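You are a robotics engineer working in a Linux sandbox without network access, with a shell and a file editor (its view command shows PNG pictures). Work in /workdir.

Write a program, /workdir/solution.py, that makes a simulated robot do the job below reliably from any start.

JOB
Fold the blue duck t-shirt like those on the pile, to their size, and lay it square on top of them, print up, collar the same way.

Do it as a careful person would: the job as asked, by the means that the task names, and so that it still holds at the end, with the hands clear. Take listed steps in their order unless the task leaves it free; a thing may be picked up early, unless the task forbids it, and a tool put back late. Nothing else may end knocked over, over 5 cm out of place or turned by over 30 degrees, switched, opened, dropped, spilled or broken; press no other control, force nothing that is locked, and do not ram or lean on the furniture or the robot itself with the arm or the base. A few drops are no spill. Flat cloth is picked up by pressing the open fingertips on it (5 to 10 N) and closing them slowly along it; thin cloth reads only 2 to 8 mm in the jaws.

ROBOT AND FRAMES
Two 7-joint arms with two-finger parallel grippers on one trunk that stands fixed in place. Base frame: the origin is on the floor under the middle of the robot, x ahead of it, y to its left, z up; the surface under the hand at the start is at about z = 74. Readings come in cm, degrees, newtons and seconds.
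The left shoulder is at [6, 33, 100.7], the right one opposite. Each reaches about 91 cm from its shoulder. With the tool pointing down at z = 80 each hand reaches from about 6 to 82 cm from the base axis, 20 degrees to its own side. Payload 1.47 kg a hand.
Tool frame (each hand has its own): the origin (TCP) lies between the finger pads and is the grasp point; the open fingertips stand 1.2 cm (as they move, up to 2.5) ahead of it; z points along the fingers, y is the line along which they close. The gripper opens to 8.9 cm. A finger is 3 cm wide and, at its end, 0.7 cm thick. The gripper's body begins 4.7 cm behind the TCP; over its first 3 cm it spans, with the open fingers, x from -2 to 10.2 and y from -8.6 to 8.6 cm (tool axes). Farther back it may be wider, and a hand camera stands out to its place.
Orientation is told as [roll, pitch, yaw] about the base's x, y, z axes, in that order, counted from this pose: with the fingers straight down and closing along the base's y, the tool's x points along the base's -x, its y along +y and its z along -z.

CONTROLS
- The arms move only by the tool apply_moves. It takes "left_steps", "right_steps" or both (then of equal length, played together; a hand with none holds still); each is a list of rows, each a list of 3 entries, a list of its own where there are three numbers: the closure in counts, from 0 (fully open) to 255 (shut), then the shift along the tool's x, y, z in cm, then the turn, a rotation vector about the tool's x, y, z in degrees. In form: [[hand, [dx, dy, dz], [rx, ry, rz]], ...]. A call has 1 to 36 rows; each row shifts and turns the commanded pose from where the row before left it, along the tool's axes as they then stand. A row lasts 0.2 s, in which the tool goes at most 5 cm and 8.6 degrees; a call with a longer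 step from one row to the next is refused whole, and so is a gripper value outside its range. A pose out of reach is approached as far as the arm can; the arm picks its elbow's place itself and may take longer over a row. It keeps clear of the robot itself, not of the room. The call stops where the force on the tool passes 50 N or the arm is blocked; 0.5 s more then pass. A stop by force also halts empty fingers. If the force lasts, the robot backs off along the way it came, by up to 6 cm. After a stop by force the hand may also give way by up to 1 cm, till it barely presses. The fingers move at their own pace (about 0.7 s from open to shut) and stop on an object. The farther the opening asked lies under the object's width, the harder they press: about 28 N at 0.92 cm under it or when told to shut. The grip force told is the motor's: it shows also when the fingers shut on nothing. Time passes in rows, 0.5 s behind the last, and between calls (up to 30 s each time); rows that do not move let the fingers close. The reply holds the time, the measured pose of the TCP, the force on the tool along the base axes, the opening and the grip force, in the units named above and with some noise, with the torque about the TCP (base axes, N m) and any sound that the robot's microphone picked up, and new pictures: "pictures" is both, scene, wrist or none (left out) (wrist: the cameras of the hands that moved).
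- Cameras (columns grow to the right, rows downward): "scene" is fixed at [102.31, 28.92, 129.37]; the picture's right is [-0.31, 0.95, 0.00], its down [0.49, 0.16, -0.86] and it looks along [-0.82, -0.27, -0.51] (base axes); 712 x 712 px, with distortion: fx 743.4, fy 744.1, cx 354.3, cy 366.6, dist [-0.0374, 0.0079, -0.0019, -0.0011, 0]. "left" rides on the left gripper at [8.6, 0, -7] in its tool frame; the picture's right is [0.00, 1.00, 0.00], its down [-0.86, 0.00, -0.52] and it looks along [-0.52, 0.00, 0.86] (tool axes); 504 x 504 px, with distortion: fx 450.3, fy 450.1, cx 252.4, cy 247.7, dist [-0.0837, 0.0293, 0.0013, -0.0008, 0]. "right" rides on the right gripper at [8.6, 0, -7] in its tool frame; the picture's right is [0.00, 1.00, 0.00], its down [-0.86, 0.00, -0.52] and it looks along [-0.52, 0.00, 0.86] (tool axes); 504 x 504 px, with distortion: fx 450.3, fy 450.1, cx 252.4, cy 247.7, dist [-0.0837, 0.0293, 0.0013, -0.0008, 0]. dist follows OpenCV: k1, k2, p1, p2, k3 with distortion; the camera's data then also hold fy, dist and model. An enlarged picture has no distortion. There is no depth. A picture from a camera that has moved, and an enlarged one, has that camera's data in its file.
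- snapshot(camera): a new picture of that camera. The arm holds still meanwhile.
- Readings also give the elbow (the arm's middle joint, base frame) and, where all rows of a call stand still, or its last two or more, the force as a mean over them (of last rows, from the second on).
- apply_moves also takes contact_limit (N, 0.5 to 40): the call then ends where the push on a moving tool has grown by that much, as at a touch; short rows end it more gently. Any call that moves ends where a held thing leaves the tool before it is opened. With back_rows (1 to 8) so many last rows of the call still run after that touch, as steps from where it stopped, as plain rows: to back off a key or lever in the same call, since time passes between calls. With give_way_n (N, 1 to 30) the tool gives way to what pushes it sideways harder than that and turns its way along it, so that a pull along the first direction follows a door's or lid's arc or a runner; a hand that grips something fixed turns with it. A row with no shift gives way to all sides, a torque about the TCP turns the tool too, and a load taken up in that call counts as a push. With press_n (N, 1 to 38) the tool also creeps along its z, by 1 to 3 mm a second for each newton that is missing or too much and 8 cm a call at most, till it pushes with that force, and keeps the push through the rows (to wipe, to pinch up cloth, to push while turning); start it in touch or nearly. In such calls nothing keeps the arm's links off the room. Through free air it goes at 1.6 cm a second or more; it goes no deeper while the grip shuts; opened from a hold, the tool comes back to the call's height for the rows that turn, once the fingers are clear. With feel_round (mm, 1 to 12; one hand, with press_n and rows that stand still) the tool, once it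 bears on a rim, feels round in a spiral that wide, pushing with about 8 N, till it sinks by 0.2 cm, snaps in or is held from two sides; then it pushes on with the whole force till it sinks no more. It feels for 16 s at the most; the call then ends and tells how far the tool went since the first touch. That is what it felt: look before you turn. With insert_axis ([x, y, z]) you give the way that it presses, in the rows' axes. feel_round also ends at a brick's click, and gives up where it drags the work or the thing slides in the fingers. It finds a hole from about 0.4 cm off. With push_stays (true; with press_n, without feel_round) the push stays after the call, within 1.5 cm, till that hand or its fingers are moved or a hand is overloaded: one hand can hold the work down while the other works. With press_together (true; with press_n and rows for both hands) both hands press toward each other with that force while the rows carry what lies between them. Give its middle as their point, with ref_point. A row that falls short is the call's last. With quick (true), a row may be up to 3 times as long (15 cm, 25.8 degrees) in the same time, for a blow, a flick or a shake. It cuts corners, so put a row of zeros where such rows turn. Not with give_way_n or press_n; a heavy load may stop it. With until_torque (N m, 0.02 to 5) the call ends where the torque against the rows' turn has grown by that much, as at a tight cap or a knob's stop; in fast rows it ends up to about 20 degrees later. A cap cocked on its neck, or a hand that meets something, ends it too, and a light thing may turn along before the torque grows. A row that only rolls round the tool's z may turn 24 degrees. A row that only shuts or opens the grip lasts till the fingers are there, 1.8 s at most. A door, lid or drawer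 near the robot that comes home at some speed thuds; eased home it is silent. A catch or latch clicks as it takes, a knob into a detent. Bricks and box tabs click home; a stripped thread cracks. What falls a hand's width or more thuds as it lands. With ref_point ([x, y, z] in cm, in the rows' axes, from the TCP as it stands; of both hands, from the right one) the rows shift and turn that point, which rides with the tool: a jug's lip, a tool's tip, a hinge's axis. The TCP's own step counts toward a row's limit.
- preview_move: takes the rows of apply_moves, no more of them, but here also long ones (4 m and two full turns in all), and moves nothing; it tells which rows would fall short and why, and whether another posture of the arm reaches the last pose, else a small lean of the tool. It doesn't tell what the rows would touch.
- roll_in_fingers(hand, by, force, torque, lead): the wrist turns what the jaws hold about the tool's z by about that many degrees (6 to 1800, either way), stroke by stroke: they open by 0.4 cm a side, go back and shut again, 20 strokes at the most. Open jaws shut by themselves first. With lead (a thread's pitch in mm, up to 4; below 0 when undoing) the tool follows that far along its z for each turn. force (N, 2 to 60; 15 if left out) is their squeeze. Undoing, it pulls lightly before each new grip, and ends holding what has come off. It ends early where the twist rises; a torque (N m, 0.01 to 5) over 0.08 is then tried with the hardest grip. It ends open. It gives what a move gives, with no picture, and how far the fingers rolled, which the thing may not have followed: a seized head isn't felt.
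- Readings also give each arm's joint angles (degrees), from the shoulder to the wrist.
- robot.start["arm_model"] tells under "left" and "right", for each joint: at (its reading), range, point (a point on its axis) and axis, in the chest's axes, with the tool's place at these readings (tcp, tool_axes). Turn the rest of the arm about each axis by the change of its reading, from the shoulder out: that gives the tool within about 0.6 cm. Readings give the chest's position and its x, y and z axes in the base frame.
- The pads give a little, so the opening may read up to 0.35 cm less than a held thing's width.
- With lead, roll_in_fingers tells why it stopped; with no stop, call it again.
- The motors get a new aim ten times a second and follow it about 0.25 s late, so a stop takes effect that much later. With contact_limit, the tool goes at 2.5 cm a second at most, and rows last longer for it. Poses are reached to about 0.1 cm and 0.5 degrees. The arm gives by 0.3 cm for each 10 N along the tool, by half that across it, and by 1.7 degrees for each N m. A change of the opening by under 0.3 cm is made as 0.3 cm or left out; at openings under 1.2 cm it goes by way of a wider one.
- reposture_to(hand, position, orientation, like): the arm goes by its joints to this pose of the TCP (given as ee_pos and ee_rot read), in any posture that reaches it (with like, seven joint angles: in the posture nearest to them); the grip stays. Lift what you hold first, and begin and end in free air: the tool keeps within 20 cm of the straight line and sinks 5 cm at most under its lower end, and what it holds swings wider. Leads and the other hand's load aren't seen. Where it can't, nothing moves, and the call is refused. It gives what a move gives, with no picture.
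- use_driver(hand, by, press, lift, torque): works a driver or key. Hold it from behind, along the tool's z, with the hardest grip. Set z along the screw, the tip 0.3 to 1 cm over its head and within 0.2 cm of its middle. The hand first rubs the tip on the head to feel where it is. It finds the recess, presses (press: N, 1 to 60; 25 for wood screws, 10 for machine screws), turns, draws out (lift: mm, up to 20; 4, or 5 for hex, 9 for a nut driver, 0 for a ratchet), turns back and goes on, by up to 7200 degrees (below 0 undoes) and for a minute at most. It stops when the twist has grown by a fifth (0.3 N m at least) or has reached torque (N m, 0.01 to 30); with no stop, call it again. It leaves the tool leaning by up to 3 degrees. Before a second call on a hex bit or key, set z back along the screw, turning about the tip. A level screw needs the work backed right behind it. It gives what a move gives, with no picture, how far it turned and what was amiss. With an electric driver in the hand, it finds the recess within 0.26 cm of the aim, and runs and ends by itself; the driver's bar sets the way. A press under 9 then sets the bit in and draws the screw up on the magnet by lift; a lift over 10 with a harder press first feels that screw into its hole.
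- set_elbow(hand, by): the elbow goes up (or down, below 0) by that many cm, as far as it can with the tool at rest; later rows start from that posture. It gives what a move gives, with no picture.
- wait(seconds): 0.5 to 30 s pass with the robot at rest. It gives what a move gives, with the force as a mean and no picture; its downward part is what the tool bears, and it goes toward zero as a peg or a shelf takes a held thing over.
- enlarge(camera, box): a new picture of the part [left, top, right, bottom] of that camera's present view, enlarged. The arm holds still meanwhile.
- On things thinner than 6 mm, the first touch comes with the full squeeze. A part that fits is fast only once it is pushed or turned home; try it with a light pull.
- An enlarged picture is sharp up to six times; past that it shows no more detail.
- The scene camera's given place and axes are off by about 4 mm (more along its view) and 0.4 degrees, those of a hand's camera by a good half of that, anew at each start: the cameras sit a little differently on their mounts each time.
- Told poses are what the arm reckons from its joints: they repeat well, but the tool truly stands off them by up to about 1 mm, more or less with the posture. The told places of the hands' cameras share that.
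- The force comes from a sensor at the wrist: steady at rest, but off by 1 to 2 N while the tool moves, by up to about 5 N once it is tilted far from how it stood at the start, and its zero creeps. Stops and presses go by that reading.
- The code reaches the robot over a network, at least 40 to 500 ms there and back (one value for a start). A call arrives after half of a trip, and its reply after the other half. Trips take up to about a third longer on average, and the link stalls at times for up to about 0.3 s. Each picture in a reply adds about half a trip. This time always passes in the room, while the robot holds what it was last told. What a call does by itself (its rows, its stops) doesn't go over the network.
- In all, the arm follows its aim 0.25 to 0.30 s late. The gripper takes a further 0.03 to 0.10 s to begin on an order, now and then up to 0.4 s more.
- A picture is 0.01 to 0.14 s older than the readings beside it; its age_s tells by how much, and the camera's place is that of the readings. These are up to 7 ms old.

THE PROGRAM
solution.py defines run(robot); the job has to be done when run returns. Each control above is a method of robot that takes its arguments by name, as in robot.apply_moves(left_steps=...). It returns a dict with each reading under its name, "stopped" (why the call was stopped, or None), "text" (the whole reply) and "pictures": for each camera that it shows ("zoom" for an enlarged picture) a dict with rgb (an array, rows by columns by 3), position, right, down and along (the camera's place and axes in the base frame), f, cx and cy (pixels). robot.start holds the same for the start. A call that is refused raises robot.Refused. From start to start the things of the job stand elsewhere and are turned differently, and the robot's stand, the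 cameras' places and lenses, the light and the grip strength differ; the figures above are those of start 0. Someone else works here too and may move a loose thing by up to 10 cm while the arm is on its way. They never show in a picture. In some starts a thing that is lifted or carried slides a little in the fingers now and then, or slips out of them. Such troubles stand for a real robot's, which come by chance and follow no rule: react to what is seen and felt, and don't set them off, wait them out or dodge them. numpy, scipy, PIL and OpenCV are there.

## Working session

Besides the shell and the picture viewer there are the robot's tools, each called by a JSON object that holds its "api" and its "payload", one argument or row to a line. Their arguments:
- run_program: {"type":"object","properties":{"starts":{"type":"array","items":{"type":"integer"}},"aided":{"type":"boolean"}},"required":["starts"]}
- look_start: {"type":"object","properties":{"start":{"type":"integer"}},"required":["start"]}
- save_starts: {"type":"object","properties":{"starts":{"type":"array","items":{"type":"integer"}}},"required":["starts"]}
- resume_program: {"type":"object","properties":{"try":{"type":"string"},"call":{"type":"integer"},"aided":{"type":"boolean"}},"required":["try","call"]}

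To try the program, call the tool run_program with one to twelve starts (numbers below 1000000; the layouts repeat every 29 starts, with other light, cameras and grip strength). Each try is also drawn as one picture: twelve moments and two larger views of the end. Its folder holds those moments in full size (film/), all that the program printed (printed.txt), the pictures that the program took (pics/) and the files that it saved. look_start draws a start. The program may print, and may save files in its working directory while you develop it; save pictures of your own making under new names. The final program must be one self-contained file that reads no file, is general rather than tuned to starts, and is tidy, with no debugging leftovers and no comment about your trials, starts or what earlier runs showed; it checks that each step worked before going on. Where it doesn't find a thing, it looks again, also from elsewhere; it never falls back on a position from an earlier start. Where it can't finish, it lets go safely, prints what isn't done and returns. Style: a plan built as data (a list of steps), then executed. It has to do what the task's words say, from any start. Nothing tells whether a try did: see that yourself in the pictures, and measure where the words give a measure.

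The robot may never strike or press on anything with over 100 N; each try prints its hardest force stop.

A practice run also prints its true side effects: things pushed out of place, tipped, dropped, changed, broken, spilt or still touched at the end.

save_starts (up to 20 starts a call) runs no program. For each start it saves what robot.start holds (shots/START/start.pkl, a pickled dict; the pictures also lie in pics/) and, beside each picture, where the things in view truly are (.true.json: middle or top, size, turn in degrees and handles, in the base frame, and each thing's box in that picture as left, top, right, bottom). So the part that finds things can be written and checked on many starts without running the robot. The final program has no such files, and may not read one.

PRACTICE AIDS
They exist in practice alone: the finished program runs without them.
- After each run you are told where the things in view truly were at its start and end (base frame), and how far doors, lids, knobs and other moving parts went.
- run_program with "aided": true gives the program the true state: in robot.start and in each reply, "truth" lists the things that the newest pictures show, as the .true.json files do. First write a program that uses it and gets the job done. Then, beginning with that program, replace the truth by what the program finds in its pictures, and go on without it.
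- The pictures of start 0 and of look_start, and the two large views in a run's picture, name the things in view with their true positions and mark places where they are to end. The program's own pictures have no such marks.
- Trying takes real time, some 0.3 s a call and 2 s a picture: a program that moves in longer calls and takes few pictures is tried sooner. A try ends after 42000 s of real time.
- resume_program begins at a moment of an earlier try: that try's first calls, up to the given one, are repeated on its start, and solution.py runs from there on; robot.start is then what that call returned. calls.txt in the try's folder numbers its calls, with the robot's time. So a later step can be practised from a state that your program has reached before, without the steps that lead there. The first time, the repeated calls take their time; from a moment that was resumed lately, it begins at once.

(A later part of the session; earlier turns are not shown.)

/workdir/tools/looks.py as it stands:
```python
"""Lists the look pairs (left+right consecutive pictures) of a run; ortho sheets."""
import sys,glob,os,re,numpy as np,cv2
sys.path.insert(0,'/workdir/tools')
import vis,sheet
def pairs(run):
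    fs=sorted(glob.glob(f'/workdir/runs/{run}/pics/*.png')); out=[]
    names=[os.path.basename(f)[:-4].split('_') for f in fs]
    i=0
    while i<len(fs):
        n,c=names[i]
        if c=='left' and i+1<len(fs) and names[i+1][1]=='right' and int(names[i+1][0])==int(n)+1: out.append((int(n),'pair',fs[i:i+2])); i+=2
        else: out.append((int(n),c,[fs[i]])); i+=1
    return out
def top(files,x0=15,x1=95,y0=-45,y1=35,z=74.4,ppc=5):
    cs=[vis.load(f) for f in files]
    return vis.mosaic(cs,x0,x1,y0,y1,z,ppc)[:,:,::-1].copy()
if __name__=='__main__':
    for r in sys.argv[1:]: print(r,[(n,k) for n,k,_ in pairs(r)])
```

```bash
cd /workdir && sed -n 1000,1437p solution.py
```

```text
        for depth in (2.6, 3.6):
            rope = find_cloth([picture], self.place, self.table + 0.5)
            if rope is None:
                return False
            tip, inward = find_tip(rope.outline, way)
            if (tip - arms.aim[OTHER[hand]][:2]) @ way < 15 or radius(hand, tip) > 73:
                return False
            yaw = np.clip(270 * SIDE[hand] + wrap(heading(inward) - heading(-way)), -285, 285)
            legs = pinch({hand: Spot(tip + inward * depth, yaw)}, self.table + 0.05, 5.5)
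            arms.go([legs[1]._replace(step=12)])
            arms.go(legs[2:])
            if hand in arms.holding():
                return True
            arms.go([legs[1], Leg({hand: view}, OPEN, 12)])
            picture = arms.picture(hand)
        return False

    def shake_out(self):
        """Passes the shirt from end to end till it hangs by a sleeve and the far corner of the
        hem, which no other two places lie as far apart as.

        A shirt that was laid across before is taken at its far side, so that it unrolls."""
        arms, hand, way, self.spreads = self.arms, None, towards(0), 0
        for enough in (37, 37, 37, 30, 30, 30):
            hand = hand or self.grab(way)
            if self.take_tip(OTHER[hand], self.lay_rope(hand)):
                span = norm(arms.aim['left'][:3] - arms.aim['right'][:3])
                if span > enough:
                    return self.lay_across(span)
                arms.go([Leg({hand: arms.aim[hand]}, 5.0, rows=2)])
                hand = OTHER[hand]
            else:
                way = towards(-90 * SIDE[hand])
                self.place, hand = arms.aim[hand][:2] + 6 * way, None
                self.open_and_rise()
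        raise Setback('the shirt did not open out')

    def lay_across(self, span):
        """Lays down the shirt that hangs between the hands, drawing it toward the robot."""
        arms = self.arms
        hold = Hold(**{hand: (np.array([0, side * (span + 1) / 2]), 270 * side, UPRIGHT)
                       for hand, side in SIDE.items()})
        end = np.array([max(self.front + 2, 36),
                        np.clip(-5, self.right + span / 2 + 8, self.left - 24)])
        down = end + [min(47 - end[0], 6), 0]
        arms.go([Leg(hold.at(down + [22, 0], 0, self.table + 33.5), step=8),
                 Leg(hold.at(down + [30, 0], 0, self.table + 33.5), rows=3)])
        arms.check_hold(HANDS)
        self.place, laid = end + [14, 0], hold.at(end, 0, self.table + 2.5)
        apart = {hand: hover(hand, pose, self.table + 20) for hand, pose in laid.items()}
        arms.go([Leg(hold.at(down, 0, self.table + 3.5), step=6), Leg(laid, step=4),
                 Leg(shifted(laid, up=0.2), 5.4, rows=2), Leg(apart, step=8)])

    def shoulder(self, side, reach):
        """A place on a shoulder's edge, the edge's outward normal, and how far out it lies."""
        outline, corner = self.shirt.outline, self.neck.ends[side > 0]
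        for out in np.arange(reach, 3.9, -0.5):
            count = int(out / STRIDE)
            edge = outline[(corner + side * np.arange(6, count + 7)) % len(outline)]
            if np.ptp(edge @ towards(heading(edge[-1] - edge[0]) + 90)) < 0.9:
                break
        return edge[-7], heading(side * (edge[-1] - edge[-13])) - 90, out

    def spread(self):
        """Lifts the shirt by its shoulders and lays it out flat, turned over if need be.

        Where the side of the print or a shoulder is in doubt, the collar is laid toward the
        robot, so that the shoulders can be taken again."""
        self.spreads += 1
        flat = self.shirt.area > 1080
        if self.spreads > (6 if flat else 4):
            raise DeadEnd('laying it out again does not help')
        print_shows = len(self.shirt.duck) > (15 if flat else 1.5) * PPC ** 2
        sure = flat or print_shows and self.neck.misfit < 2
        edges = {side: self.shoulder(side, 9.5 if flat else 7.5 if sure else 6) for side in (-1, 1)}
        (right, _, right_out), (left, _, left_out) = edges.values()
        span = min(NECK_WIDTH + 0.89 * (right_out + left_out) - 2, norm(left - right))
        angle = heading(left - right) - 90
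        start = (left + right) / 2 - 2.2 * towards(angle)

        def build(left_side, turn, flip, end, wrists):
            spots, grips = {}, {}
            for hand, wrist in zip(HANDS, wrists):
                side = left_side * SIDE[hand]
                point, normal, _ = edges[side]
                slope = wrap(normal - angle)
                yaw = easy_yaws(hand, (point + end) / 2, angle + 90 + (turn + slope) / 2)[wrist]
                yaw -= (turn + slope) / 2
                spots[hand] = Spot(point - 1.2 * towards(normal), yaw + slope,
                                   draw=-1.4 * towards(normal))
                grips[hand] = np.array([0, side * span / 2]), yaw - angle, np.array([0, -side * 16])
            return (pinch(spots, self.table + 0.05, 4.0),
                    *Hold(**grips).carry(start, angle, self.table, end, angle + turn,
                                         towards(angle + turn + flip), self.table, LAY_FLAT))
        options, ends = [], self.grid(4, 56)
        for left_side, slant in product((1, -1), range(-60, 61, 15)):
            abreast = 90 - 90 * left_side
            crossed = wrap(angle - abreast)
            if abs(crossed) > 115:
                continue
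            flip = 180 * (not print_shows) if sure else 180 - abreast
            axes = frame(abreast + slant + flip)

            def at(up, across):
                return ends + np.array([up, across]) @ axes
            # The sides are folded best with the shirt at a slant, its collar to the left.
            costs = (excess(abs(crossed), 60) / 10 + excess(30, abs(slant)) / 8
                     + abs(slant - (45 if abreast == flip else -45)) / 15)
            for hand in HANDS:
                across = left_side * SIDE[hand] * span / 2 * (-1 if flip else 1)
                costs = costs + excess(self.right + 10, at(5, across)[:, 1])
                costs += 0.5 * stretch(hand, at(4, across)) + 0.2 * stretch(hand, at(-42, across))
            for side in (-1, 1):
                for point, weight in ((at(-38, 16 * side), 0.4), (at(-10, 22 * side), 0.3),
                                      (at(3, 8 * side), 3)):
                    over, beyond = self.overhang(point)
                    costs += weight * over + 0.03 * over ** 2 + beyond
                costs += self.overhang(at(-42, 16 * side))[1]
            # One of the side folds has to come to lie on the table, with both its ends in reach.
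            costs += np.min([3 * self.overhang(at(-39, 11 * side))[0]
                             + 4 * self.overhang(at(5, 9 * side))[0]
                             + pinch_cost(hand, at(-34, 8 * side), heading(axes[0]))
                             + pinch_cost(OTHER[hand], at(4, 8 * side), heading(axes[0]))
                             for side, hand in product((-1, 1), HANDS)], 0)
            options += [(costs[i] + sum(wrists), left_side, slant - crossed, flip, ends[i], wrists)
                        for i in np.argsort(costs)[:16] for wrists in product((0, 1), repeat=2)]
        try:
            choice = self.arms.choose(options, build, self.floor)
        except DeadEnd:
            if max(left[0], right[0]) < 62:
                raise
            return self.draw_near([left, right])
        self.heading = angle + choice[1] + choice[2]
        self.perform(build(*choice), choice[3] - 17 * towards(self.heading))

    def draw_near(self, shoulders):
        """Pinches the shirt on the robot's side of its neck and slides the shoulders into reach."""
        outline = np.float32(self.shirt.outline)
        offsets = {hand: np.array([0, side * 9]) for hand, side in SIDE.items()}

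        def build(angle, start, slide, yaw):
            spots = {hand: Spot(start + offset @ frame(angle), angle + SIDE[hand] * yaw)
                     for hand, offset in offsets.items()}
            hold = Hold(**{hand: (offsets[hand], SIDE[hand] * yaw, UPRIGHT) for hand in HANDS})
            way, stations = -towards(angle), [Station(-slide, 2), Station(0, 1.5, 0, 3)]
            return (pinch(spots, self.table + 0.05, 5.0),
                    *hold.carry(start, angle, self.table, start + slide * way, angle, way,
                                self.table, stations, 4.8))
        options = []
        for angle, (back, slide), aside in product(
                range(-60, 61, 15), ((10, 11), (13, 11), (16, 15), (19, 19)), range(-9, 10, 3)):
            start = self.neck.middle + np.array([-back, aside]) @ frame(angle)
            shift = -slide * towards(angle)
            cost = (0.3 * (back + abs(aside)) + excess(abs(angle - self.neck.heading), 30) / 15
                    + min(stretch('left', left + shift) + stretch('right', right + shift)
                          for left, right in (shoulders, shoulders[::-1])))
            for hand, offset in offsets.items():
                point = start + offset @ frame(angle)
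                cost += (5 * excess(3, cv2.pointPolygonTest(outline, point.tolist(), True))
                         + 2 * sum(self.overhang(point + shift)) + 0.3 * stretch(hand, point))
            options += [(cost, angle, start, slide, yaw) for yaw in (180, 225, 270)]
        self.perform(build(*self.arms.choose(options, build, self.floor)), self.place)

    # -- folding

    def perform(self, stages, place):
        """Pinches, lifts and lays, checking the hold in between."""
        arms, (take, lift, lay) = self.arms, stages
        arms.settle(take[0].poses)
        arms.go(take[1:])
        arms.check_hold(take[0].poses)
        self.place = place
        arms.go(lift + [lift[-1]])
        arms.check_hold(take[0].poses)
        arms.go(arms.slackened(lay))

    def fold_sides(self):
        """Lifts the shirt along one side fold, so that this side hangs under; laying it down
        out and back puts the other side under too."""
        axes = frame(heading(self.neck.middle - self.hem.mean(0)))
        creases = {side: (self.neck.middle + np.array([-3, side * self.CREASE]) @ axes,
                          self.hem.mean(0) + side * self.CREASE * unit(self.hem[1] - self.hem[0])
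                          + 2 * axes[0]) for side in (-1, 1)}

        def build(side, upper, end_angle, middle):
            top, bottom = creases[side]
            angle = 90 * SIDE[upper] + wrap(heading(top - bottom) - 90 * SIDE[upper])
            half = max(norm(top - bottom), BODY_LENGTH - 5.2) / 2 + 0.25
            way = towards(end_angle + 90 * side)
            end = middle + way * (self.CREASE - 2.2)
            spots, grips = {}, {}
            for hand, point, along in ((upper, top, half), (OTHER[upper], bottom, -half)):
                goal = end + along * towards(end_angle)
                yaw = easy_yaw(hand, point, angle, goal, end_angle - angle)
                spots[hand] = Spot(point, yaw)
                grips[hand] = np.array([along, 0]), yaw - angle, UPRIGHT
            return (pinch(spots, self.table + 0.05, 5.0),
                    *Hold(**grips).carry((top + bottom) / 2, angle, self.table, end, end_angle, way,
                                         self.table, LAY_SIDES))
        options, middles = [], self.grid(11, 44, 3)
        for side, end_angle in product((-1, 1), (-39, -32, -25, 25, 32, 39, 75, 80, 85)):
            top, bottom = creases[side]
            upper = 'left' if end_angle > 0 else 'right'
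            crossed = abs(wrap(heading(top - bottom) - 90 * SIDE[upper]))
            if crossed > 115 or min(top[0], bottom[0]) < self.front + 2:
                continue

            def at(up, across):
                return middles + np.array([up, across * side]) @ frame(end_angle)
            costs = (excess(crossed, 60) / 10 + 0.4 * stretch(upper, top)
                     + 0.4 * stretch(OTHER[upper], bottom) + excess(35, abs(end_angle)) / 5)
            for hand, up in ((upper, 19), (OTHER[upper], -19)):
                costs = costs + 0.5 * stretch(hand, at(up, 10)) + 0.3 * stretch(hand, at(up, -17))
                costs += 0.5 * excess(norm(middles - SHOULDER[hand][:2]), 62)
                costs += sum(sum(self.overhang(at(up * 1.15, across))) for across in (-9, 9))
                costs += 0.5 * self.overhang(at(up, -24))[1]
                costs += excess(abs(wrist_turn(hand, at(0, 6 * side * SIDE[hand]),
                                               end_angle - 90 * SIDE[hand])), 152) / 2
            costs += abs(wrap(end_angle - heading(top - bottom))) / 60 + (upper == 'right')
            options += [(costs[i], side, upper, end_angle, middles[i])
                        for i in np.argsort(costs)[:12]]
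        choice = self.arms.choose(options, build, self.floor)
        self.heading = choice[2]
        self.perform(build(*choice), choice[3])

    def fold_half(self):
        """Lifts the strip across its middle and lays it down with the collar's half on top."""
        box = self.box
        upper_half = max(box.length / 2 + 0.7, 21.8)
        start = box.middle + towards(box.heading) * (box.length / 2 - upper_half)
        half = box.width / 2 - 2.2

        def build(end_angle, end):
            spots, grips = {}, {}
            for hand, side in SIDE.items():
                offset, lean = np.array([0, side * half]), np.array([0, -side * 16])
                point = start + offset @ frame(box.heading)
                yaw = (heading(outward(hand, point)) + 180 * side
                       + wrist_turn(hand, point, box.heading - 90 * side))
                spots[hand] = Spot(point, yaw, lean @ frame(box.heading))
                grips[hand] = offset, yaw - box.heading, lean
            return (pinch(spots, self.table + 0.15, 6.0),
                    *Hold(**grips).carry(start, box.heading, self.table, end, end_angle,
                                         -towards(end_angle), self.table, LAY_HALF, 4.8))
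        options, ends = [], self.grid(6, 44, 3)
        for end_angle in box.heading + np.arange(-60, 61, 10):
            reach = ends - SHOULDER['right'][:2]
            costs = (0.3 * abs(norm(reach) - 60) + excess(abs(end_angle - heading(reach)), 40) / 20
                     + abs(end_angle - box.heading) / 20 + 0.1 * norm(ends - start)
                     + excess(heading(reach) - end_angle, 35) / 4)
            for hand in HANDS:
                costs += 0.3 * stretch(hand, ends + 19 * towards(end_angle))
            for corner in product((-6, 20), (-10, 10)):
                costs += sum(self.overhang(ends + np.array(corner) @ frame(end_angle)))
            options += [(costs[i], end_angle, ends[i]) for i in np.argsort(costs)[:12]]
        choice = self.arms.choose(options, build, self.floor)
        self.heading = choice[0]
        self.perform(build(*choice), choice[1] + 9 * towards(self.heading))

    def stack(self):
        """Takes the folded shirt by the middle of its fold and lays it on the pile."""
        box, axes, ground = self.box, frame(self.box.heading), self.ground(self.box.middle)
        self.arms.settle(self.rest('left'))
        if not self.on_pile(box.middle) and not self.find_pile(self.pile.middle):
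            raise Setback('the pile is not in view')
        fold = box.middle - axes[0] * box.length / 2
        end_angle = box.heading + wrap(self.pile.heading - box.heading)
        end = self.pile.middle + towards(end_angle) * (self.BITE - box.length / 2)

        def build(yaw, tilt, draw):
            spot = Spot(fold + 1.6 * axes[0], box.heading + yaw, np.array([12, -tilt]) @ axes,
                        1.8 * axes[0])
            hold = Hold(right=(np.zeros(2), yaw, np.array([0, -tilt])))
            up = [Leg(hold.at(fold + s.along * axes[0], box.heading, ground + s.height,
                              s.trail * axes[0]), step=s.step) for s in PEEL]
            stations = [s._replace(along=s.along - draw * (s.along < 0)) for s in LAY_PACKET]
            lift, lay = hold.carry(fold + PEEL[-1].along * axes[0], box.heading,
                                   ground + PEEL[-1].height, end, end_angle,
                                   -towards(end_angle), self.pile_top, stations, 4.8)
            z = ground + (0.3 if self.on_pile(box.middle) else 0.05)
            return pinch({'right': spot}, z, 5.0), up + lift[1:], lay
        options = [(tilt / 6 + (yaw > -200) + 3 - draw, yaw, tilt, draw)
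                   for yaw, tilt, draw in product((-270, -90), range(0, 37, 6), (0, 3))]
        choice = self.arms.choose(options, build, self.floor)
        self.heading = end_angle
        self.perform(build(*choice), self.pile.middle)

    def look_over_pile(self):
        self.look(40, 1.2)
        if not self.is_stacked():
            raise Setback('the shirt no longer lies neatly on the pile')

    # -- checks on the last look

    def neck_shows(self):
        self.neck = find_neck(self.shirt)
        # The more of the shirt lies open, the less a notch has to look like a neck.
        return self.neck.misfit < np.select([self.shirt.area > area for area in (1150, 740, 600)],
                                            (20, 11, 3))

    def shoulders_show(self):
        """Whether the neck is found, by its notch or else, on an open shirt, by the print."""
        if self.neck_shows():
            return True
        if self.shirt.area < 1080 or len(self.shirt.duck) < 60 * PPC ** 2:
            return False
        self.neck = neck_by_print(self.shirt, self.pattern)
        return self.neck.misfit < 20

    def lies_flat(self):
        if not self.neck_shows():
            return False
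        # A tuck that laying out again does not remove goes under with its side.
        self.hem = find_hem(self.shirt, self.neck, self.front, 3.6 if self.spreads < 3 else 5.0)
        return self.hem is not None and len(self.shirt.duck) > 40 * PPC ** 2

    def is_folded(self, length, slack):
        """Whether the shirt is a full rectangle of the pile's width, with the print on top and
        the collar in the middle of one end."""
        box = self.box = find_box(self.shirt, self.heading)
        if len(self.shirt.duck) < 58 * PPC ** 2:
            return False
        collar = frame(box.heading) @ (self.shirt.duck.mean(0) - box.middle) + PRINT_TO_COLLAR
        return (abs(box.width - self.pile.width) < TOLERANCE + slack
                and abs(box.length - length) < TOLERANCE + slack
                and box.bulge < 1.5 + slack and box.fill > 0.88 - 0.04 * slack
                and norm(collar - [box.length / 2, 0]) < TOLERANCE)

    def is_strip(self):
        return self.is_folded(BODY_LENGTH + 0.5, 1.0)

    def is_packet(self):
        return self.is_folded(self.pile.length, 1.0)

    def is_stacked(self):
        """Whether the shirt is still neatly folded, with its corners at those of the pile."""
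        if not self.is_folded(self.pile.length, 0):
            return False
        corners = [box.middle + np.array(list(product((-0.5, 0.5), repeat=2)))
                   * [box.length, box.width] @ frame(box.heading) for box in (self.box, self.pile)]
        misses = (corners[0] - corners[1]) @ frame(self.pile.heading).T
        return abs(misses).max() < TOLERANCE - 0.3

    # -- when something went wrong

    def open_and_rise(self, hands=HANDS):
        here = {hand: self.arms.aim[hand] for hand in hands}
        self.arms.go([Leg(here, 5.0, rows=2), Leg(shifted(here, up=2)),
                      Leg({hand: hover(hand, pose, max(pose[2], self.table + 22))
                           for hand, pose in here.items()})])

    def let_go(self):
        """Sets down on the table whatever the hands hold, and takes them into free air."""
        arms, failures = self.arms, (Setback, self.arms.robot.Refused)
        holders = arms.holding()
        if len(holders) == 1:
            with suppress(*failures):
                self.open_and_rise([OTHER[holders[0]]])
                arms.settle(self.rest(OTHER[holders[0]]))
        if any(arms.aim[hand][2] > self.table + 10 for hand in holders):
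            high = {hand: arms.aim[hand] for hand in holders}
            middle = np.mean([pose[:2] for pose in high.values()], 0)
            self.place = np.clip(middle, [self.front + 14, self.right + 20], [64, self.left - 20])
            shift = self.place - middle
            top = max(*(pose[2] for pose in high.values()), self.table + 30)
            with suppress(*failures):
                arms.go([Leg({hand: tips_at(hand, pose[:2] + shift * done, z, pose[3])
                              for hand, pose in high.items()})
                         for done, z in ((0, top), (1, top), (1, self.table + 7))])
        with suppress(*failures):
            arms.go([Leg(dict(arms.aim), 5.0, rows=2)])
        with suppress(*failures):
            self.open_and_rise()


# Each step has so many tries. Its result is looked at from its views in turn (arguments of
# Job.look) till its check holds. If it does not, the work goes on behind the last step whose
# check still holds.
Step = namedtuple('Step', 'name action tries check views', defaults=(None, ()))
PLAN = [
    Step('find the shirt and the pile', Job.survey, 2),
    Step('slide the tray aside', Job.park_tray, 3),
    Step('shake the shirt out', Job.shake_out, 18, Job.shoulders_show, [(50, 0.4)]),
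    Step('lay it flat, print up', Job.spread, 36, Job.lies_flat, [(54, 0.4)]),
    Step('fold the sides under', Job.fold_sides, 8, Job.is_strip, [(46, 0.8), (56, 0.8, 16)]),
    Step('fold it in half', Job.fold_half, 6, Job.is_packet, [(40, 1.2), (50, 1.2, 16)]),
    Step('lay it on the pile', Job.stack, 6, Job.is_stacked, [(40, 1.2), (50, 1.2, 16)]),
    Step('slide the tray back', Job.return_tray, 3),
    Step('see that the pile is still neat', Job.look_over_pile, 2),
]


def attempt(job, index):
    """Does one step of the plan; gives the index of the step that is due after it."""
    step, failures = PLAN[index], (Setback, job.arms.robot.Refused)
    try:
        step.action(job)
    except DeadEnd as why:
        print('%s: %s' % (step.name, why))
        return due_after(job, index - 2)
    except failures as why:
        print('%s: %s' % (step.name, why))
        job.let_go()
        if step.check is None:
            return index
    for view in step.views:
        job.shirt = None
        with suppress(*failures):
            job.look(*view)
        if job.shirt and step.check(job):
            return index + 1
    if step.check is None:
        return index + 1
    print('%s: the result does not look right' % step.name)
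    return due_after(job, index - 1)


def due_after(job, index):
    """The step behind the last one, up to that index, whose result is still there."""
    while PLAN[index].check and not (job.shirt and PLAN[index].check(job)):
        index -= 1
    return index + 1


def run(robot):
    job = Job(robot)
    index, tries = 0, [step.tries for step in PLAN]
    while index < len(PLAN) and all(tries[index:]):
        tries[index] -= 1
        index = attempt(job, index)
    undone = PLAN[index:]
    # The tray goes back in any case, provided that the shirt is out of its way.
    tidy = [step.action for step in PLAN].index(Job.return_tray)
    if index < tidy and job.tray_home is not None and job.on_pile(job.place):
        if attempt(job, tidy) > tidy:
            undone.remove(PLAN[tidy])
    if undone:
        print('Not done: ' + '; '.join(step.name for step in undone))
```

```bash
cd /workdir && ls dev tools tmp | head -150; cat tools/final.py; cat tools/verify.py; cat runs/031_start463/printed.txt; ls runs/031_start463
```

```text
dev:
air.py
e2.py
e3.py
e4.py
e5.py
e6.py
e7.py
e8.py
k1.py
lib.py
p1.py
p2.py
p3.py

tmp:
a.png
all.py
b.png
byprint.py
c.png
c1.py
c2.py
candidate.py
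cloths.pkl
cn.py
d1.py
d4.py
d5.py
d6.py
d7.py
d8.py
dbg.py
devsol.py
diag_sheet.png
diags.pkl
e.py
e1.py
e_fin.py
e_fin2.py
e_t.py
e_u.py
e_v.py
e_w.py
e_x.py
e_y.py
e_z.py
ed1.py
ed2.py
ed3.py
fail.py
fetch.py
fit.py
flat_sheet.png
fp.py
g1.py
g2.py
h1.png
h1.py
h2.py
h3.py
hz.png
hz.py
k2.py
kin.pkl
l1.py
l220.png
la.png
lb.png
lk.py
log.txt
lost.py
m1.py
n1.py
o1.py
oldsol.py
ov.png
ov.py
per.py
r24.png
reach.py
s1.png
s2.png
sp.py
spreads.pkl
st.png
stack_sheet.png
states.pkl
strip_sheet.png
t1.py
t2.py
t3.py
v.png
v1.py
v2.py
v23.png
v27.png
v3.py
v4.py
v5.py
why.py
zoom.pkl

tools:
base.py
calib.py
dry.py
ed.py
final.py
flow.py
kin.py
looks.py
mock.py
place.py
replay.py
resume.py
seq.py
sheet.py
stacks.py
states.py
verify.py
vis.py
widths.py
"""Builds solution.py without the development lines."""
src=''.join(open(f'/workdir/dev/p{i}.py').read() for i in (1,2,3))
lines=[l for l in src.split('\n') if not l.endswith('# dev')]
open('/workdir/solution.py','w').write('\n'.join(lines))
for i,l in enumerate(lines,1):
    if len(l)>100: print(i,len(l),l)
print(len(lines),'lines')
"""Measures the stack from the pictures of a final run. usage: verify.py out run..."""
import sys; sys.path[:0]=['/workdir/tools','/workdir']
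import looks,sheet,vis,numpy as np,cv2,solution as S
from itertools import product
def corners(b): return b.middle+np.array([[.5,.5],[.5,-.5],[-.5,-.5],[-.5,.5]])*[b.length,b.width]@S.frame(b.heading)
def hit(c,z): return (c['position']+c['along']*(z-c['position'][2])/c['along'][2])[:2]
def measure(run):
    P=looks.pairs(run); R=[(n,f[0]) for n,k,f in P if k=='right' and n>0]
    G=[];B=[]
    for n,f in R:
        c=vis.load(f)
        if c['along'][2]>-0.3: continue
        at=hit(c,78)
        if at[1]>-55: continue
        g=S.find_cloth([c],at,78,'green',20); b=S.find_cloth([c],at,79.4,'blue',20)
        if g and g.area>300: G.append((n,f,c,g))
        elif b and 300<b.area<480 and G and S.norm(b.middle-G[-1][3].middle)<9: B.append((n,f,c,b))
    pics=[g[2] for g in G[-2:]]; near=G[-1][3].middle
    z=S.find_height(pics,near,78,'green'); top=S.find_cloth(pics,near,z,'green')
    pile=S.find_box(top,S.heading(top.middle-top.duck.mean(0)))
    n,f,c,_=B[-1]; sh=S.find_cloth([c],pile.middle,z+.45+1.2); box=S.find_box(sh,pile.heading)
    miss=(corners(box)-corners(pile))@S.frame(pile.heading).T
    o=(sh.outline-pile.middle)@S.frame(pile.heading).T; over=(abs(o)-[pile.length/2,pile.width/2]).max()
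    d=S.frame(pile.heading)@(sh.duck.mean(0)-box.middle); dg=S.frame(pile.heading)@(top.duck.mean(0)-pile.middle)
    print(f'{run[9:]:>4} looks {len(B)} pile {pile.length:.1f}x{pile.width:.1f} shirt {box.length:.1f}x{box.width:.1f} turn {S.wrap(box.heading-pile.heading):5.1f} corner miss {abs(miss).max():.1f} over pile {over:.1f} bulge {box.bulge:.1f} fill {box.fill:.2f} duck {len(sh.duck)/64:.0f} at {np.round(d,1)} green duck {np.round(dg,1)}')
    return f,pile,z,G[-1][1]
if __name__=='__main__':
    ims=[];labs=[]
    for r in sys.argv[2:]:
        f,pile,z,g=measure(r); x,y=pile.middle; k=11
        im=looks.top([f],x-15,x+15,y-15,y+15,z=z+1.65,ppc=k); c=corners(pile)-pile.middle
        cv2.polylines(im,[np.int32(np.stack([(15-c[:,1])*k,(15-c[:,0])*k],1))],True,(255,255,255),1)
        ims.append(im); labs.append(r[9:])
    sheet.sheet(ims,sys.argv[1],4,330,labs)
lay it flat, print up: stopped in row 17 (left hand): the arm was blocked (arm near the other arm); the commanded pose is now the measured one
lay it flat, print up: the result does not look right
lay it flat, print up: stopped in row 17 (left hand): the arm was blocked (arm near the other arm); the commanded pose is now the measured one
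lay it flat, print up: the result does not look right
lay it flat, print up: stopped in row 17 (left hand): the arm was blocked (arm near the other arm); the commanded pose is now the measured one
lay it flat, print up: the result does not look right
calls.txt
film
film.png
pics
printed.txt
solution.py
```

```bash
cd /workdir && grep -n "" runs/031_start463/calls.txt | cut -c1-220 | sed -n 1,140p; ls runs/031_start463/pics | head -80; grep -l "near the other arm" runs/*/printed.txt
```

```text
1:1 3.7 s reposture_to
2:2 7.2 s reposture_to
3:3 7.2 s snapshot
4:4 7.4 s snapshot
5:5 11.8 s reposture_to
6:6 11.9 s snapshot
7:7 14.4 s reposture_to
8:8 14.5 s snapshot
9:9 17.1 s reposture_to
10:10 17.2 s snapshot
11:11 20.3 s reposture_to
12:12 23.5 s reposture_to
13:13 25.1 s apply_moves
14:14 25.2 s snapshot
15:15 25.3 s snapshot
16:16 27.5 s reposture_to
17:17 29.6 s reposture_to
18:18 32.0 s apply_moves
19:19 35.4 s apply_moves
20:20 36.6 s apply_moves
21:21 41.4 s apply_moves
22:22 44.3 s reposture_to
23:23 45.7 s reposture_to
24:24 47.9 s apply_moves
25:25 48.0 s snapshot
26:26 48.1 s snapshot
27:27 49.7 s reposture_to
28:28 50.6 s reposture_to
29:29 51.4 s apply_moves
30:30 51.5 s snapshot
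31:31 51.7 s snapshot
32:32 54.4 s reposture_to
33:33 55.7 s reposture_to
34:34 60.1 s apply_moves
35:35 64.2 s apply_moves
36:36 66.4 s apply_moves
37:37 69.4 s apply_moves
38:38 73.0 s apply_moves
39:39 74.5 s apply_moves
40:40 78.1 s apply_moves
41:41 81.1 s apply_moves
42:42 84.0 s apply_moves
43:43 91.8 s apply_moves
44:44 94.8 s apply_moves
45:45 99.0 s apply_moves
46:46 101.6 s reposture_to
47:47 104.6 s reposture_to
48:48 106.0 s apply_moves
49:49 106.1 s snapshot
50:50 106.3 s snapshot
51:51 112.3 s reposture_to
52:52 114.8 s reposture_to
53:53 118.1 s apply_moves
54:54 121.6 s apply_moves
55:55 125.8 s apply_moves
56:56 127.0 s apply_moves
57:57 130.2 s apply_moves
58:58 132.1 s reposture_to
59:59 133.5 s reposture_to
60:60 134.3 s apply_moves
61:61 134.4 s snapshot
62:62 134.6 s snapshot
63:63 137.9 s reposture_to
64:64 139.9 s reposture_to
65:65 143.3 s apply_moves
66:66 147.5 s apply_moves
67:67 151.7 s apply_moves
68:68 153.3 s apply_moves
69:69 156.3 s apply_moves
70:70 157.9 s reposture_to
71:71 160.2 s reposture_to
72:72 162.3 s apply_moves
73:73 162.4 s snapshot
74:74 162.6 s snapshot
75:75 165.4 s reposture_to
76:76 167.4 s reposture_to
77:77 170.7 s apply_moves
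78:78 175.6 s apply_moves
79:79 179.8 s apply_moves
80:80 181.2 s apply_moves
81:81 183.9 s apply_moves
82:82 185.6 s reposture_to
83:83 188.0 s reposture_to
84:84 189.6 s apply_moves
85:85 189.7 s snapshot
86:86 189.8 s snapshot
87:87 192.3 s reposture_to
88:88 194.5 s reposture_to
89:89 197.7 s apply_moves
90:90 201.3 s apply_moves
91:91 206.9 s apply_moves
92:92 209.3 s reposture_to
93:93 210.8 s reposture_to
94:94 212.9 s apply_moves
95:95 213.0 s snapshot
96:96 213.2 s snapshot
97:97 217.3 s reposture_to
98:98 219.0 s reposture_to
99:99 227.8 s apply_moves
100:100 231.2 s apply_moves
101:101 238.7 s apply_moves
102:102 240.2 s reposture_to
103:103 242.9 s reposture_to
104:104 245.0 s apply_moves
105:105 245.1 s snapshot
106:106 245.3 s snapshot
107:107 248.8 s reposture_to
108:108 252.8 s reposture_to
109:109 261.7 s apply_moves
110:110 264.8 s apply_moves
111:111 268.7 s apply_moves
112:112 272.2 s reposture_to
113:113 275.6 s reposture_to
114:114 277.0 s apply_moves
115:115 277.1 s snapshot
116:116 277.2 s snapshot
117:117 279.4 s reposture_to
118:118 282.0 s reposture_to
119:119 282.1 s snapshot
120:120 284.4 s reposture_to
121:121 284.6 s snapshot
122:122 287.5 s reposture_to
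123:123 287.6 s snapshot
124:124 292.9 s reposture_to
125:125 296.1 s apply_moves
126:126 303.2 s apply_moves
127:127 308.7 s apply_moves
128:128 309.6 s reposture_to
129:129 311.2 s reposture_to
130:130 312.5 s apply_moves
131:131 312.6 s snapshot
132:132 315.8 s reposture_to
133:133 317.4 s reposture_to
134:134 319.0 s apply_moves
135:135 319.1 s snapshot
136:136 319.3 s snapshot
137:137 322.2 s reposture_to
138:138 323.6 s reposture_to
139:139 325.8 s apply_moves
140:140 328.4 s apply_moves
000_left.json
000_left.png
000_right.json
000_right.png
000_scene.json
000_scene.png
004_left.json
004_left.png
005_right.json
005_right.png
007_right.json
007_right.png
010_right.json
010_right.png
012_right.json
012_right.png
017_left.json
017_left.png
018_right.json
018_right.png
032_left.json
032_left.png
033_right.json
033_right.png
037_left.json
037_left.png
038_right.json
038_right.png
045_left.json
045_left.png
045_right.json
045_right.png
053_left.json
053_left.png
053_right.json
053_right.png
065_left.json
065_left.png
066_right.json
066_right.png
080_left.json
080_left.png
081_right.json
081_right.png
095_left.json
095_left.png
096_right.json
096_right.png
110_left.json
110_left.png
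111_right.json
111_right.png
122_left.json
122_left.png
123_right.json
123_right.png
134_left.json
134_left.png
135_right.json
135_right.png
146_left.json
146_left.png
147_right.json
147_right.png
150_right.json
150_right.png
152_right.json
152_right.png
154_right.json
154_right.png
164_right.json
164_right.png
168_left.json
168_left.png
169_right.json
169_right.png
180_left.json
180_left.png
181_right.json
181_right.png
runs/028_start426/printed.txt
runs/031_start463/printed.txt
```

```bash
cd /workdir && cat tools/mock.py; cat tmp/all.py; cat tools/replay.py; cat tools/resume.py; cat tools/looks.py; grep -n "# dev" dev/p?.py
```

```text
"""Kinematic dry run with the arm's IK: row limits, reach, joint ends, clearances; renders a flat texture of the table."""
import sys, pickle, glob, json, numpy as np, cv2
sys.path.insert(0,'/workdir/tools')
import vis
from kin import Chain
from scipy.spatial.transform import Rotation as Rot
D=np.diag([-1.,1,-1]); SH={'left':np.array([6,33,100.7]),'right':np.array([6,-33,100.7])}
B=(0,120,-130,70); PPC=8
class Refused(Exception): pass
def balls(c,q):
    p,R,J,P=c.fk(q); z=R[:,2]
    seg=lambda a,b,r,n,name:[(*(a+(b-a)*t),r,name) for t in np.linspace(0,1,n)]
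    w5=J[3:,4]*np.sign(J[3:,4]@(P[4]-P[3])); knee=P[4]-w5*22
    o=seg(P[0],P[2],5.5,5,0)+seg(P[3],knee,5.5,3,1)+seg(knee,P[4],4.8,5,2)+seg(P[4],p-z*24.7,5,2,3)+seg(p-z*24.7,p-z*8,4.5,5,4)
    o+=seg(p-z*6-R[:,1]*4.5,p-z*6+R[:,1]*4.5,2.5,3,5)+seg(p+R@[8.6,0,-8],p+R@[5,0,-10],2.6,2,6)+seg(p-z*2,p+z*1.2,1.5,2,7)
    return np.array(o)
NAMES='upper elbow fore wrist body knuckle camera finger'.split()
class Mock:
    Refused=Refused
    def __init__(s,start=0,tex=None,q=None,truth=None,render=True):
        s.start=pickle.load(open(f'/workdir/shots/{start}/start.pkl','rb')); s.render=render
        s.truth=truth or json.load(open(f'/workdir/shots/{start}/pics/000_scene.true.json'))['things']
        s.start['truth']=s.truth
        s.c={h:Chain(s.start['arm_model'][h]) for h in SH}
        s.q={h:np.radians(q[h] if q else s.start[h+'_joint angles']) for h in SH}
        s.p={};s.R={}
        for h in SH: s.p[h],s.R[h]=s.c[h].fk(s.q[h])[:2]
        s.g={h:0 for h in SH}; s.t=0; s.warn=[]; s.obst=[]
        s.tex=tex if tex is not None else np.full(((B[1]-B[0])*PPC,(B[3]-B[2])*PPC,3),(200,160,100),np.uint8)
        pics=s.start['pictures']; s.start.update(s.reply()); s.start['pictures']=pics
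    def pic(s,h,box=None):
        c=dict(s.start['pictures'][h])
        if h!='scene':
            R=s.R[h]; c.update(position=s.p[h]+R@[8.6,0,-7],right=R@[0,1,0],down=R@[-.8557,0,-.5175],along=R@[-.5175,0,.8557])
        n=c['rgb'].shape[0]
        if box is not None:
            k=n/(box[2]-box[0]); c.update(f=c['f']*k,cx=(c['cx']-box[0])*k,cy=(c['cy']-box[1])*k); c.pop('dist'); c.pop('fy')
        if not s.render: return c
        v,u=np.mgrid[:n,:n]
        K=np.array([[c['f'],0,c['cx']],[0,c.get('fy',c['f']),c['cy']],[0,0,1.]])
        xy=cv2.undistortPoints(np.stack([u,v],-1).reshape(-1,1,2).astype(float),K,np.asarray(c.get('dist',np.zeros(5)),float)).reshape(n,n,2)
        d=xy[...,:1]*c['right']+xy[...,1:]*c['down']+c['along']
        P=c['position']+d*((74.3-c['position'][2])/np.minimum(d[...,2:],-1e-3))
        c['rgb']=cv2.remap(s.tex,((B[3]-P[...,1])*PPC-.5).astype('f'),((B[1]-P[...,0])*PPC-.5).astype('f'),1)
        return c
    def reply(s,pics=(),text=''):
        r=dict(s.start); r.update(time=round(s.t,1),text=text,stopped=None,pictures={h:s.pic(h) for h in pics})
        for h in SH:
            r[h+'_ee_pos']=s.p[h].round(2).tolist(); r[h+'_ee_rot']=Rot.from_matrix(s.R[h]@D).as_euler('xyz',degrees=True).tolist()
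            r[h+'_opening']=round(max(0.4,8.9*(1-s.g[h]/255)),2); r[h+'_grasp_force']=25. if s.g[h]>245 else 0.
            r[h+'_joint angles']=np.degrees(s.q[h]).round(1).tolist()
        return r
    def check(s,warn,i):
        b={h:balls(s.c[h],s.q[h]) for h in SH}
        def put(k,v,txt):
            if k not in warn or v<warn[k][0]: warn[k]=(v,txt)
        d=np.linalg.norm(b['left'][:,None,:3]-b['right'][None,:,:3],axis=-1)-b['left'][:,None,3]-b['right'][None,:,3]
        k=np.unravel_index(d.argmin(),d.shape)
        if d.min()<4: put('close',d.min(),f"WARN arms close {d.min():.1f} row {i} {NAMES[int(b['left'][k[0],4])]}/{NAMES[int(b['right'][k[1],4])]}")
        for h in SH:
            m=b[h][b[h][:,4]<7]; lo=m[:,2]-m[:,3]
            if lo.min()<75.5: put(h+'low',lo.min(),f'WARN {h} {NAMES[int(m[lo.argmin(),4])]} low {lo.min():.1f} row {i}')
            m=b[h][b[h][:,4]>=3]; e=np.hypot(np.hypot(m[:,0]-6,m[:,1]-SH[h][1]),np.maximum(m[:,2]-101,0))-m[:,3]-6
            if e.min()<4: put(h+'base',e.min(),f'WARN {h} near its base {e.min():.1f} row {i}')
            q=np.degrees(s.q[h]); rg=np.degrees(s.c[h].rng); e=np.minimum(q-rg[:,0],rg[:,1]-q)
            if e.min()<8: put(h+'joint',e.min(),f'WARN {h} joint {e.argmin()+1} at {q[e.argmin()]:.0f} row {i}')
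            if q[3]<22: put(h+'str',q[3],f'WARN {h} stretched j4={q[3]:.0f} row {i}')
        return put
    def apply_moves(s,left_steps=None,right_steps=None,pictures=None,quick=False,**k):
        st={h:v for h,v in (('left',left_steps),('right',right_steps)) if v}
        json.dumps([st,k]); assert len({len(v) for v in st.values()})==1
        warn={}
        for i in range(len(next(iter(st.values())))):
            assert i<36
            bad={}; dq=0
            for h,rows in st.items():
                g,d,r=rows[i]; m=3 if quick else 1
                assert 0<=g<=255 and np.linalg.norm(d)<=5*m and (np.linalg.norm(r)<=8.6*m or (abs(r[2])<=24 and np.hypot(r[0],r[1])<1e-6 and np.linalg.norm(d)<1e-6)),(h,i,rows[i])
                q0=s.q[h]; dp=s.R[h]@d; dr=Rot.from_rotvec(np.array(r)/2,degrees=True).as_matrix()
                for _ in range(2):
                    s.p[h]=s.p[h]+dp/2; s.R[h]=s.R[h]@dr
                    s.q[h],e,a=s.c[h].ik(s.q[h],s.p[h],s.R[h],lam=0.01)
                s.g[h]=g; dq=max(dq,np.degrees(np.abs(s.q[h]-q0).max()))
                if e>0.3 or a>1: bad[h]=e
            put=s.check(warn,i)
            for h,e in bad.items(): put(h+'far',-e,f'WARN {h} SHORT {e:.1f} row {i} at {s.p[h].round()}')
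            if dq>(45 if quick else 30): put('fast',-dq,f'WARN fast joint {dq:.0f} row {i}')
            s.t+=.2
        s.t+=.9
        w=[t for v,t in warn.values()]; s.warn+=w
        return s.reply({'both':['scene',*st],'wrist':list(st),'scene':['scene']}.get(pictures,[]),'\n'.join(['time']+w))
    def reposture_to(s,hand,position,orientation,like=None):
        json.dumps([position,orientation,like])
        s.p[hand]=np.array(position,float); s.R[hand]=Rot.from_euler('xyz',orientation,degrees=True).as_matrix()@D
        s.q[hand],e,a=s.c[hand].ik(np.radians(like) if like else s.q[hand],s.p[hand],s.R[hand],it=100,lam=0.01); s.t+=2.5
        return s.reply(text='time'+('\nWARN reposture short' if e>.3 else ''))
    def wait(s,seconds): s.t+=seconds; return s.reply()
    def snapshot(s,camera): return dict(pictures={camera:s.pic(camera)},text='',stopped=None,truth=s.truth)
    def enlarge(s,camera,box): return dict(pictures={'zoom':s.pic(camera,box)},text='',stopped=None,truth=s.truth)
    def preview_move(s,**k): return dict(text='every row is in reach',stopped=None)
def tex_from(*pngs): return vis.mosaic([vis.load(p) for p in pngs],*B,74.3,PPC)
def dry(m,show=True):
    import runpy,os
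    f=runpy.run_path('/workdir/solution.py')['run']; os.chdir('/workdir/tmp'); open('log.txt','w')
    try: f(m)
    finally:
        if show: print(''.join(l[:210].rstrip()+'\n' for l in open('log.txt') if not l.startswith(('     truth','     tray'))))
        os.chdir('/workdir')
import sys; sys.path.insert(0,'/workdir/tools')
from flow import flow
from multiprocessing import Pool
C=[(18,32),(23,48),(33,47),(28,17),(38,17),(43,32)]
def f(a): return flow(*a)
a=[x for x in sys.argv[1:] if x[0]!='-']
args=[(F,L,int(a[0]),a[1],False,'-m' in sys.argv,eval(a[2]) if len(a)>2 else None) for F,L in C]
with Pool(2) as p: print('\n'.join(p.map(f,args)))
"""Rebuilds a job's state from a run's pictures and plays one step in the mock. usage: replay.py run look_no action"""
import sys,importlib; sys.path[:0]=['/workdir/tools','/workdir','/workdir/tmp']
import looks,vis,mock,numpy as np,devsol as S
def state(run,n,thick=0.4,quiet=False):
    out=[]
    S.log=lambda *a: out.append(' '.join(str(np.round(x,1).tolist() if isinstance(x,(np.ndarray,float)) else x) for x in a))
    P=looks.pairs(run); pairs={k:[vis.load(x) for x in f] for k,kind,f in P if kind=='pair' and (k==n or k<20)}
    m=mock.Mock(0,render=False); job=S.Job(m)
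    first=pairs[min(pairs)]; sh=S.find_cloth(first,np.array([52.,0]),78)
    job.front,job.left=S.find_edges(first,sh.middle,74); tray=S.find_tray(first,sh.middle,80.5)
    F,L=job.front,job.left; job.pile=S.Box(np.array([F+21,L-116]),2,21.3,17.4,0,1); job.pile_top=78.2
    job.tray=np.array([max(min(tray[0],57),F+16),max(L-116+31,-60),-90])
    c=S.find_cloth(pairs[n],np.array([55.,0]),74+thick); job.shirt=S.find_cloth(pairs[n],c.middle,74+thick); job.place=job.shirt.middle
    job.pictures(job.place,50); out.clear()
    return job,m,out
if __name__=='__main__':
    job,m,out=state(sys.argv[1],int(sys.argv[2]))
    job.lies_flat()
    perform=job.perform
    def show(stages,place):
        for name,legs in zip(('take','lift','lay'),stages):
            for l in legs: out.append(f'{name} '+' '.join(f'{h[0]} {np.round(p,1).tolist()}' for h,p in l.poses.items())+(' d=%.1f'%S.norm((lambda t:t[0]-t[1])([p[:3]+S.TIP*S.fingers(p[4:]) for p in l.poses.values()])) if len(l.poses)==2 else ''))
        perform(stages,place)
    job.perform=show
    try: getattr(job,sys.argv[3])()
    except S.Setback as e: out.append('SETBACK '+str(e))
    print(job.front,job.left); print('\n'.join(l[:230] for l in out))
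"""Builds a solution.py that goes on from a laid-out shirt. usage: resume.py front left x y seconds [pile]"""
import sys
F,L,x,y,T=map(float,sys.argv[1:6])
src=''.join(open(f'/workdir/dev/p{i}.py').read() for i in (1,2,3))
src+=f'''

def run(robot):
    job = Job(robot); F, L = {F}, {L}; t0 = robot.start['time']
    job.front, job.left = F, L
    job.pile = Box(np.array([F + 21, L - 116]), 2, 21.3, 17.4, 0, 1); job.pile_top = 78.2
    job.tray = np.array([max(57, F + 16) if F > 35 else F + 21, max(L - 85, -60), -90.0])
    job.arms.settle(job.rest('left')); print(job.find_pile(job.pile.middle))
    job.place = np.array([{x}, {y}]); job.spreads = 1
    job.look(54, 0.4)
    index = due_after(job, 3)
    while 3 <= index < 5 and job.arms.reply['time'] < t0 + {T}:
        index = attempt(job, index)
    print('index', index)
'''
open('/workdir/solution.py','w').write(src)
"""Lists the look pairs (left+right consecutive pictures) of a run; ortho sheets."""
import sys,glob,os,re,numpy as np,cv2
sys.path.insert(0,'/workdir/tools')
import vis,sheet
def pairs(run):
    fs=sorted(glob.glob(f'/workdir/runs/{run}/pics/*.png')); out=[]
    names=[os.path.basename(f)[:-4].split('_') for f in fs]
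    i=0
    while i<len(fs):
        n,c=names[i]
        if c=='left' and i+1<len(fs) and names[i+1][1]=='right' and int(names[i+1][0])==int(n)+1: out.append((int(n),'pair',fs[i:i+2])); i+=2
        else: out.append((int(n),c,[fs[i]])); i+=1
    return out
def top(files,x0=15,x1=95,y0=-45,y1=35,z=74.4,ppc=5):
    cs=[vis.load(f) for f in files]
    return vis.mosaic(cs,x0,x1,y0,y1,z,ppc)[:,:,::-1].copy()
if __name__=='__main__':
    for r in sys.argv[1:]: print(r,[(n,k) for n,k,_ in pairs(r)])
dev/p1.py:17:import sys, time  # dev
dev/p1.py:18:T0 = time.time()  # dev
dev/p1.py:19:def log(*a):  # dev
dev/p1.py:20:    with open('log.txt', 'a') as f: print(*[np.round(x, 1).tolist() if isinstance(x, (np.ndarray, float)) else x for x in a], file=f)  # dev
dev/p1.py:280:            self.say()  # dev
dev/p1.py:299:    def say(self, tag=''):  # dev
dev/p1.py:300:        r = self.reply  # dev
dev/p1.py:301:        f = lambda v: '[' + ' '.join(f'{x:.1f}' for x in v) + ']'  # dev
dev/p1.py:302:        log(f"  {tag} t={r['time']} real={time.time() - T0:.0f}", r['stopped'] or '', *[f"{h[0].upper()} {f(r[h + '_ee_pos'])} Fz{r[h + '_wrist_force'][2]:.0f} o={r[h + '_opening']} j{np.round(r[h + '_joint angles']).astype(int)}" for h in HANDS])  # dev
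dev/p1.py:303:        for l in r['text'].split('\n'):  # dev
dev/p1.py:304:            if not l.startswith(('time', 'left_', 'right_', 'chest', 'left joints', 'right joints')): log('    ', l[:220])  # dev
dev/p1.py:317:                self.say('settle')  # dev
dev/p1.py:319:                log('refused', hand, poses[hand], sys.exc_info()[1])  # dev
dev/p1.py:338:        log('pull', float(left), float(-right))  # dev
dev/p1.py:382:        self.worst = worst  # dev
dev/p1.py:397:                why = {int(k): round(float(v), 1) for k, v in enumerate(self.worst[:, costs.argmin()]) if v > 0.3}  # dev
dev/p1.py:398:        if best: log('choose', build.__qualname__.split('.')[1], len(options), first, 'cost', float(best[0]), 'strain', float(best_cost - best[0]), why, *best[1:])  # dev
dev/p2.py:156:    log('tray', best, 'score', round(float(score), 2))  # dev
dev/p2.py:257:    log('flat', float(angle), 'skew', float(wrap(angle - neck.heading)), 'sides', sides, known.sum(), 'ends', ends, hem.sum())  # dev
dev/p3.py:177:            log('look', self.place, 'area', round(self.shirt.area), 'duck', len(self.shirt.duck) // PPC ** 2, self.shirt.whole)  # dev
dev/p3.py:201:        log('edges', self.front, self.left)  # dev
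dev/p3.py:223:        log('pile', float(z), *self.pile[:4], round(self.pile.bulge, 2), round(self.pile.fill, 2))  # dev
dev/p3.py:233:        log('follow', shift)  # dev
dev/p3.py:308:            log('grab', hand, spot.point, float(spot.yaw))  # dev
dev/p3.py:352:            log('tip', hand, tip, inward)  # dev
dev/p3.py:375:                log('span', float(span))  # dev
dev/p3.py:428:        log('shoulders', left, right, edges[1][1:], edges[-1][1:], 'span', float(span), 'sure', sure, 'print', print_shows)  # dev
dev/p3.py:524:        self.arms.picture('scene')  # dev
dev/p3.py:643:    def inspect(self):  # dev
dev/p3.py:644:        if not self.on_pile(self.place): return  # dev
dev/p3.py:645:        self.arms.robot.enlarge(camera='right', box=[120, 120, 384, 384])  # dev
dev/p3.py:646:        with suppress(Exception): self.arms.settle({'right': view_pose('right', self.pile.middle + [-24, 0], self.table + 22, np.r_[self.pile.middle, self.pile_top])})  # dev
dev/p3.py:647:        self.arms.picture('right')  # dev
dev/p3.py:652:        log('neck', *self.neck[:3])  # dev
dev/p3.py:677:        log('box', *box[:4], 'bulge', float(box.bulge), 'fill', round(box.fill, 2), 'duck', frame(box.heading) @ (self.shirt.duck.mean(0) - box.middle) if len(self.shirt.duck) else None)  # dev
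dev/p3.py:699:        log('stacked', frame(self.pile.heading) @ (self.box.middle - self.pile.middle), float(wrap(self.box.heading - self.pile.heading)), misses)  # dev
dev/p3.py:754:    log('STEP', step.name, 't', job.arms.reply['time'], 'real', round(time.time() - T0))  # dev
dev/p3.py:759:        log('SETBACK', why)  # dev
dev/p3.py:763:        log('SETBACK', why)  # dev
dev/p3.py:771:        if index == 6: job.inspect()  # dev
dev/p3.py:791:        if time.time() - T0 > {2: 9500, 3: 11500, 4: 12000, 5: 12500, 6: 13000}.get(index, 1e9): break  # dev
```

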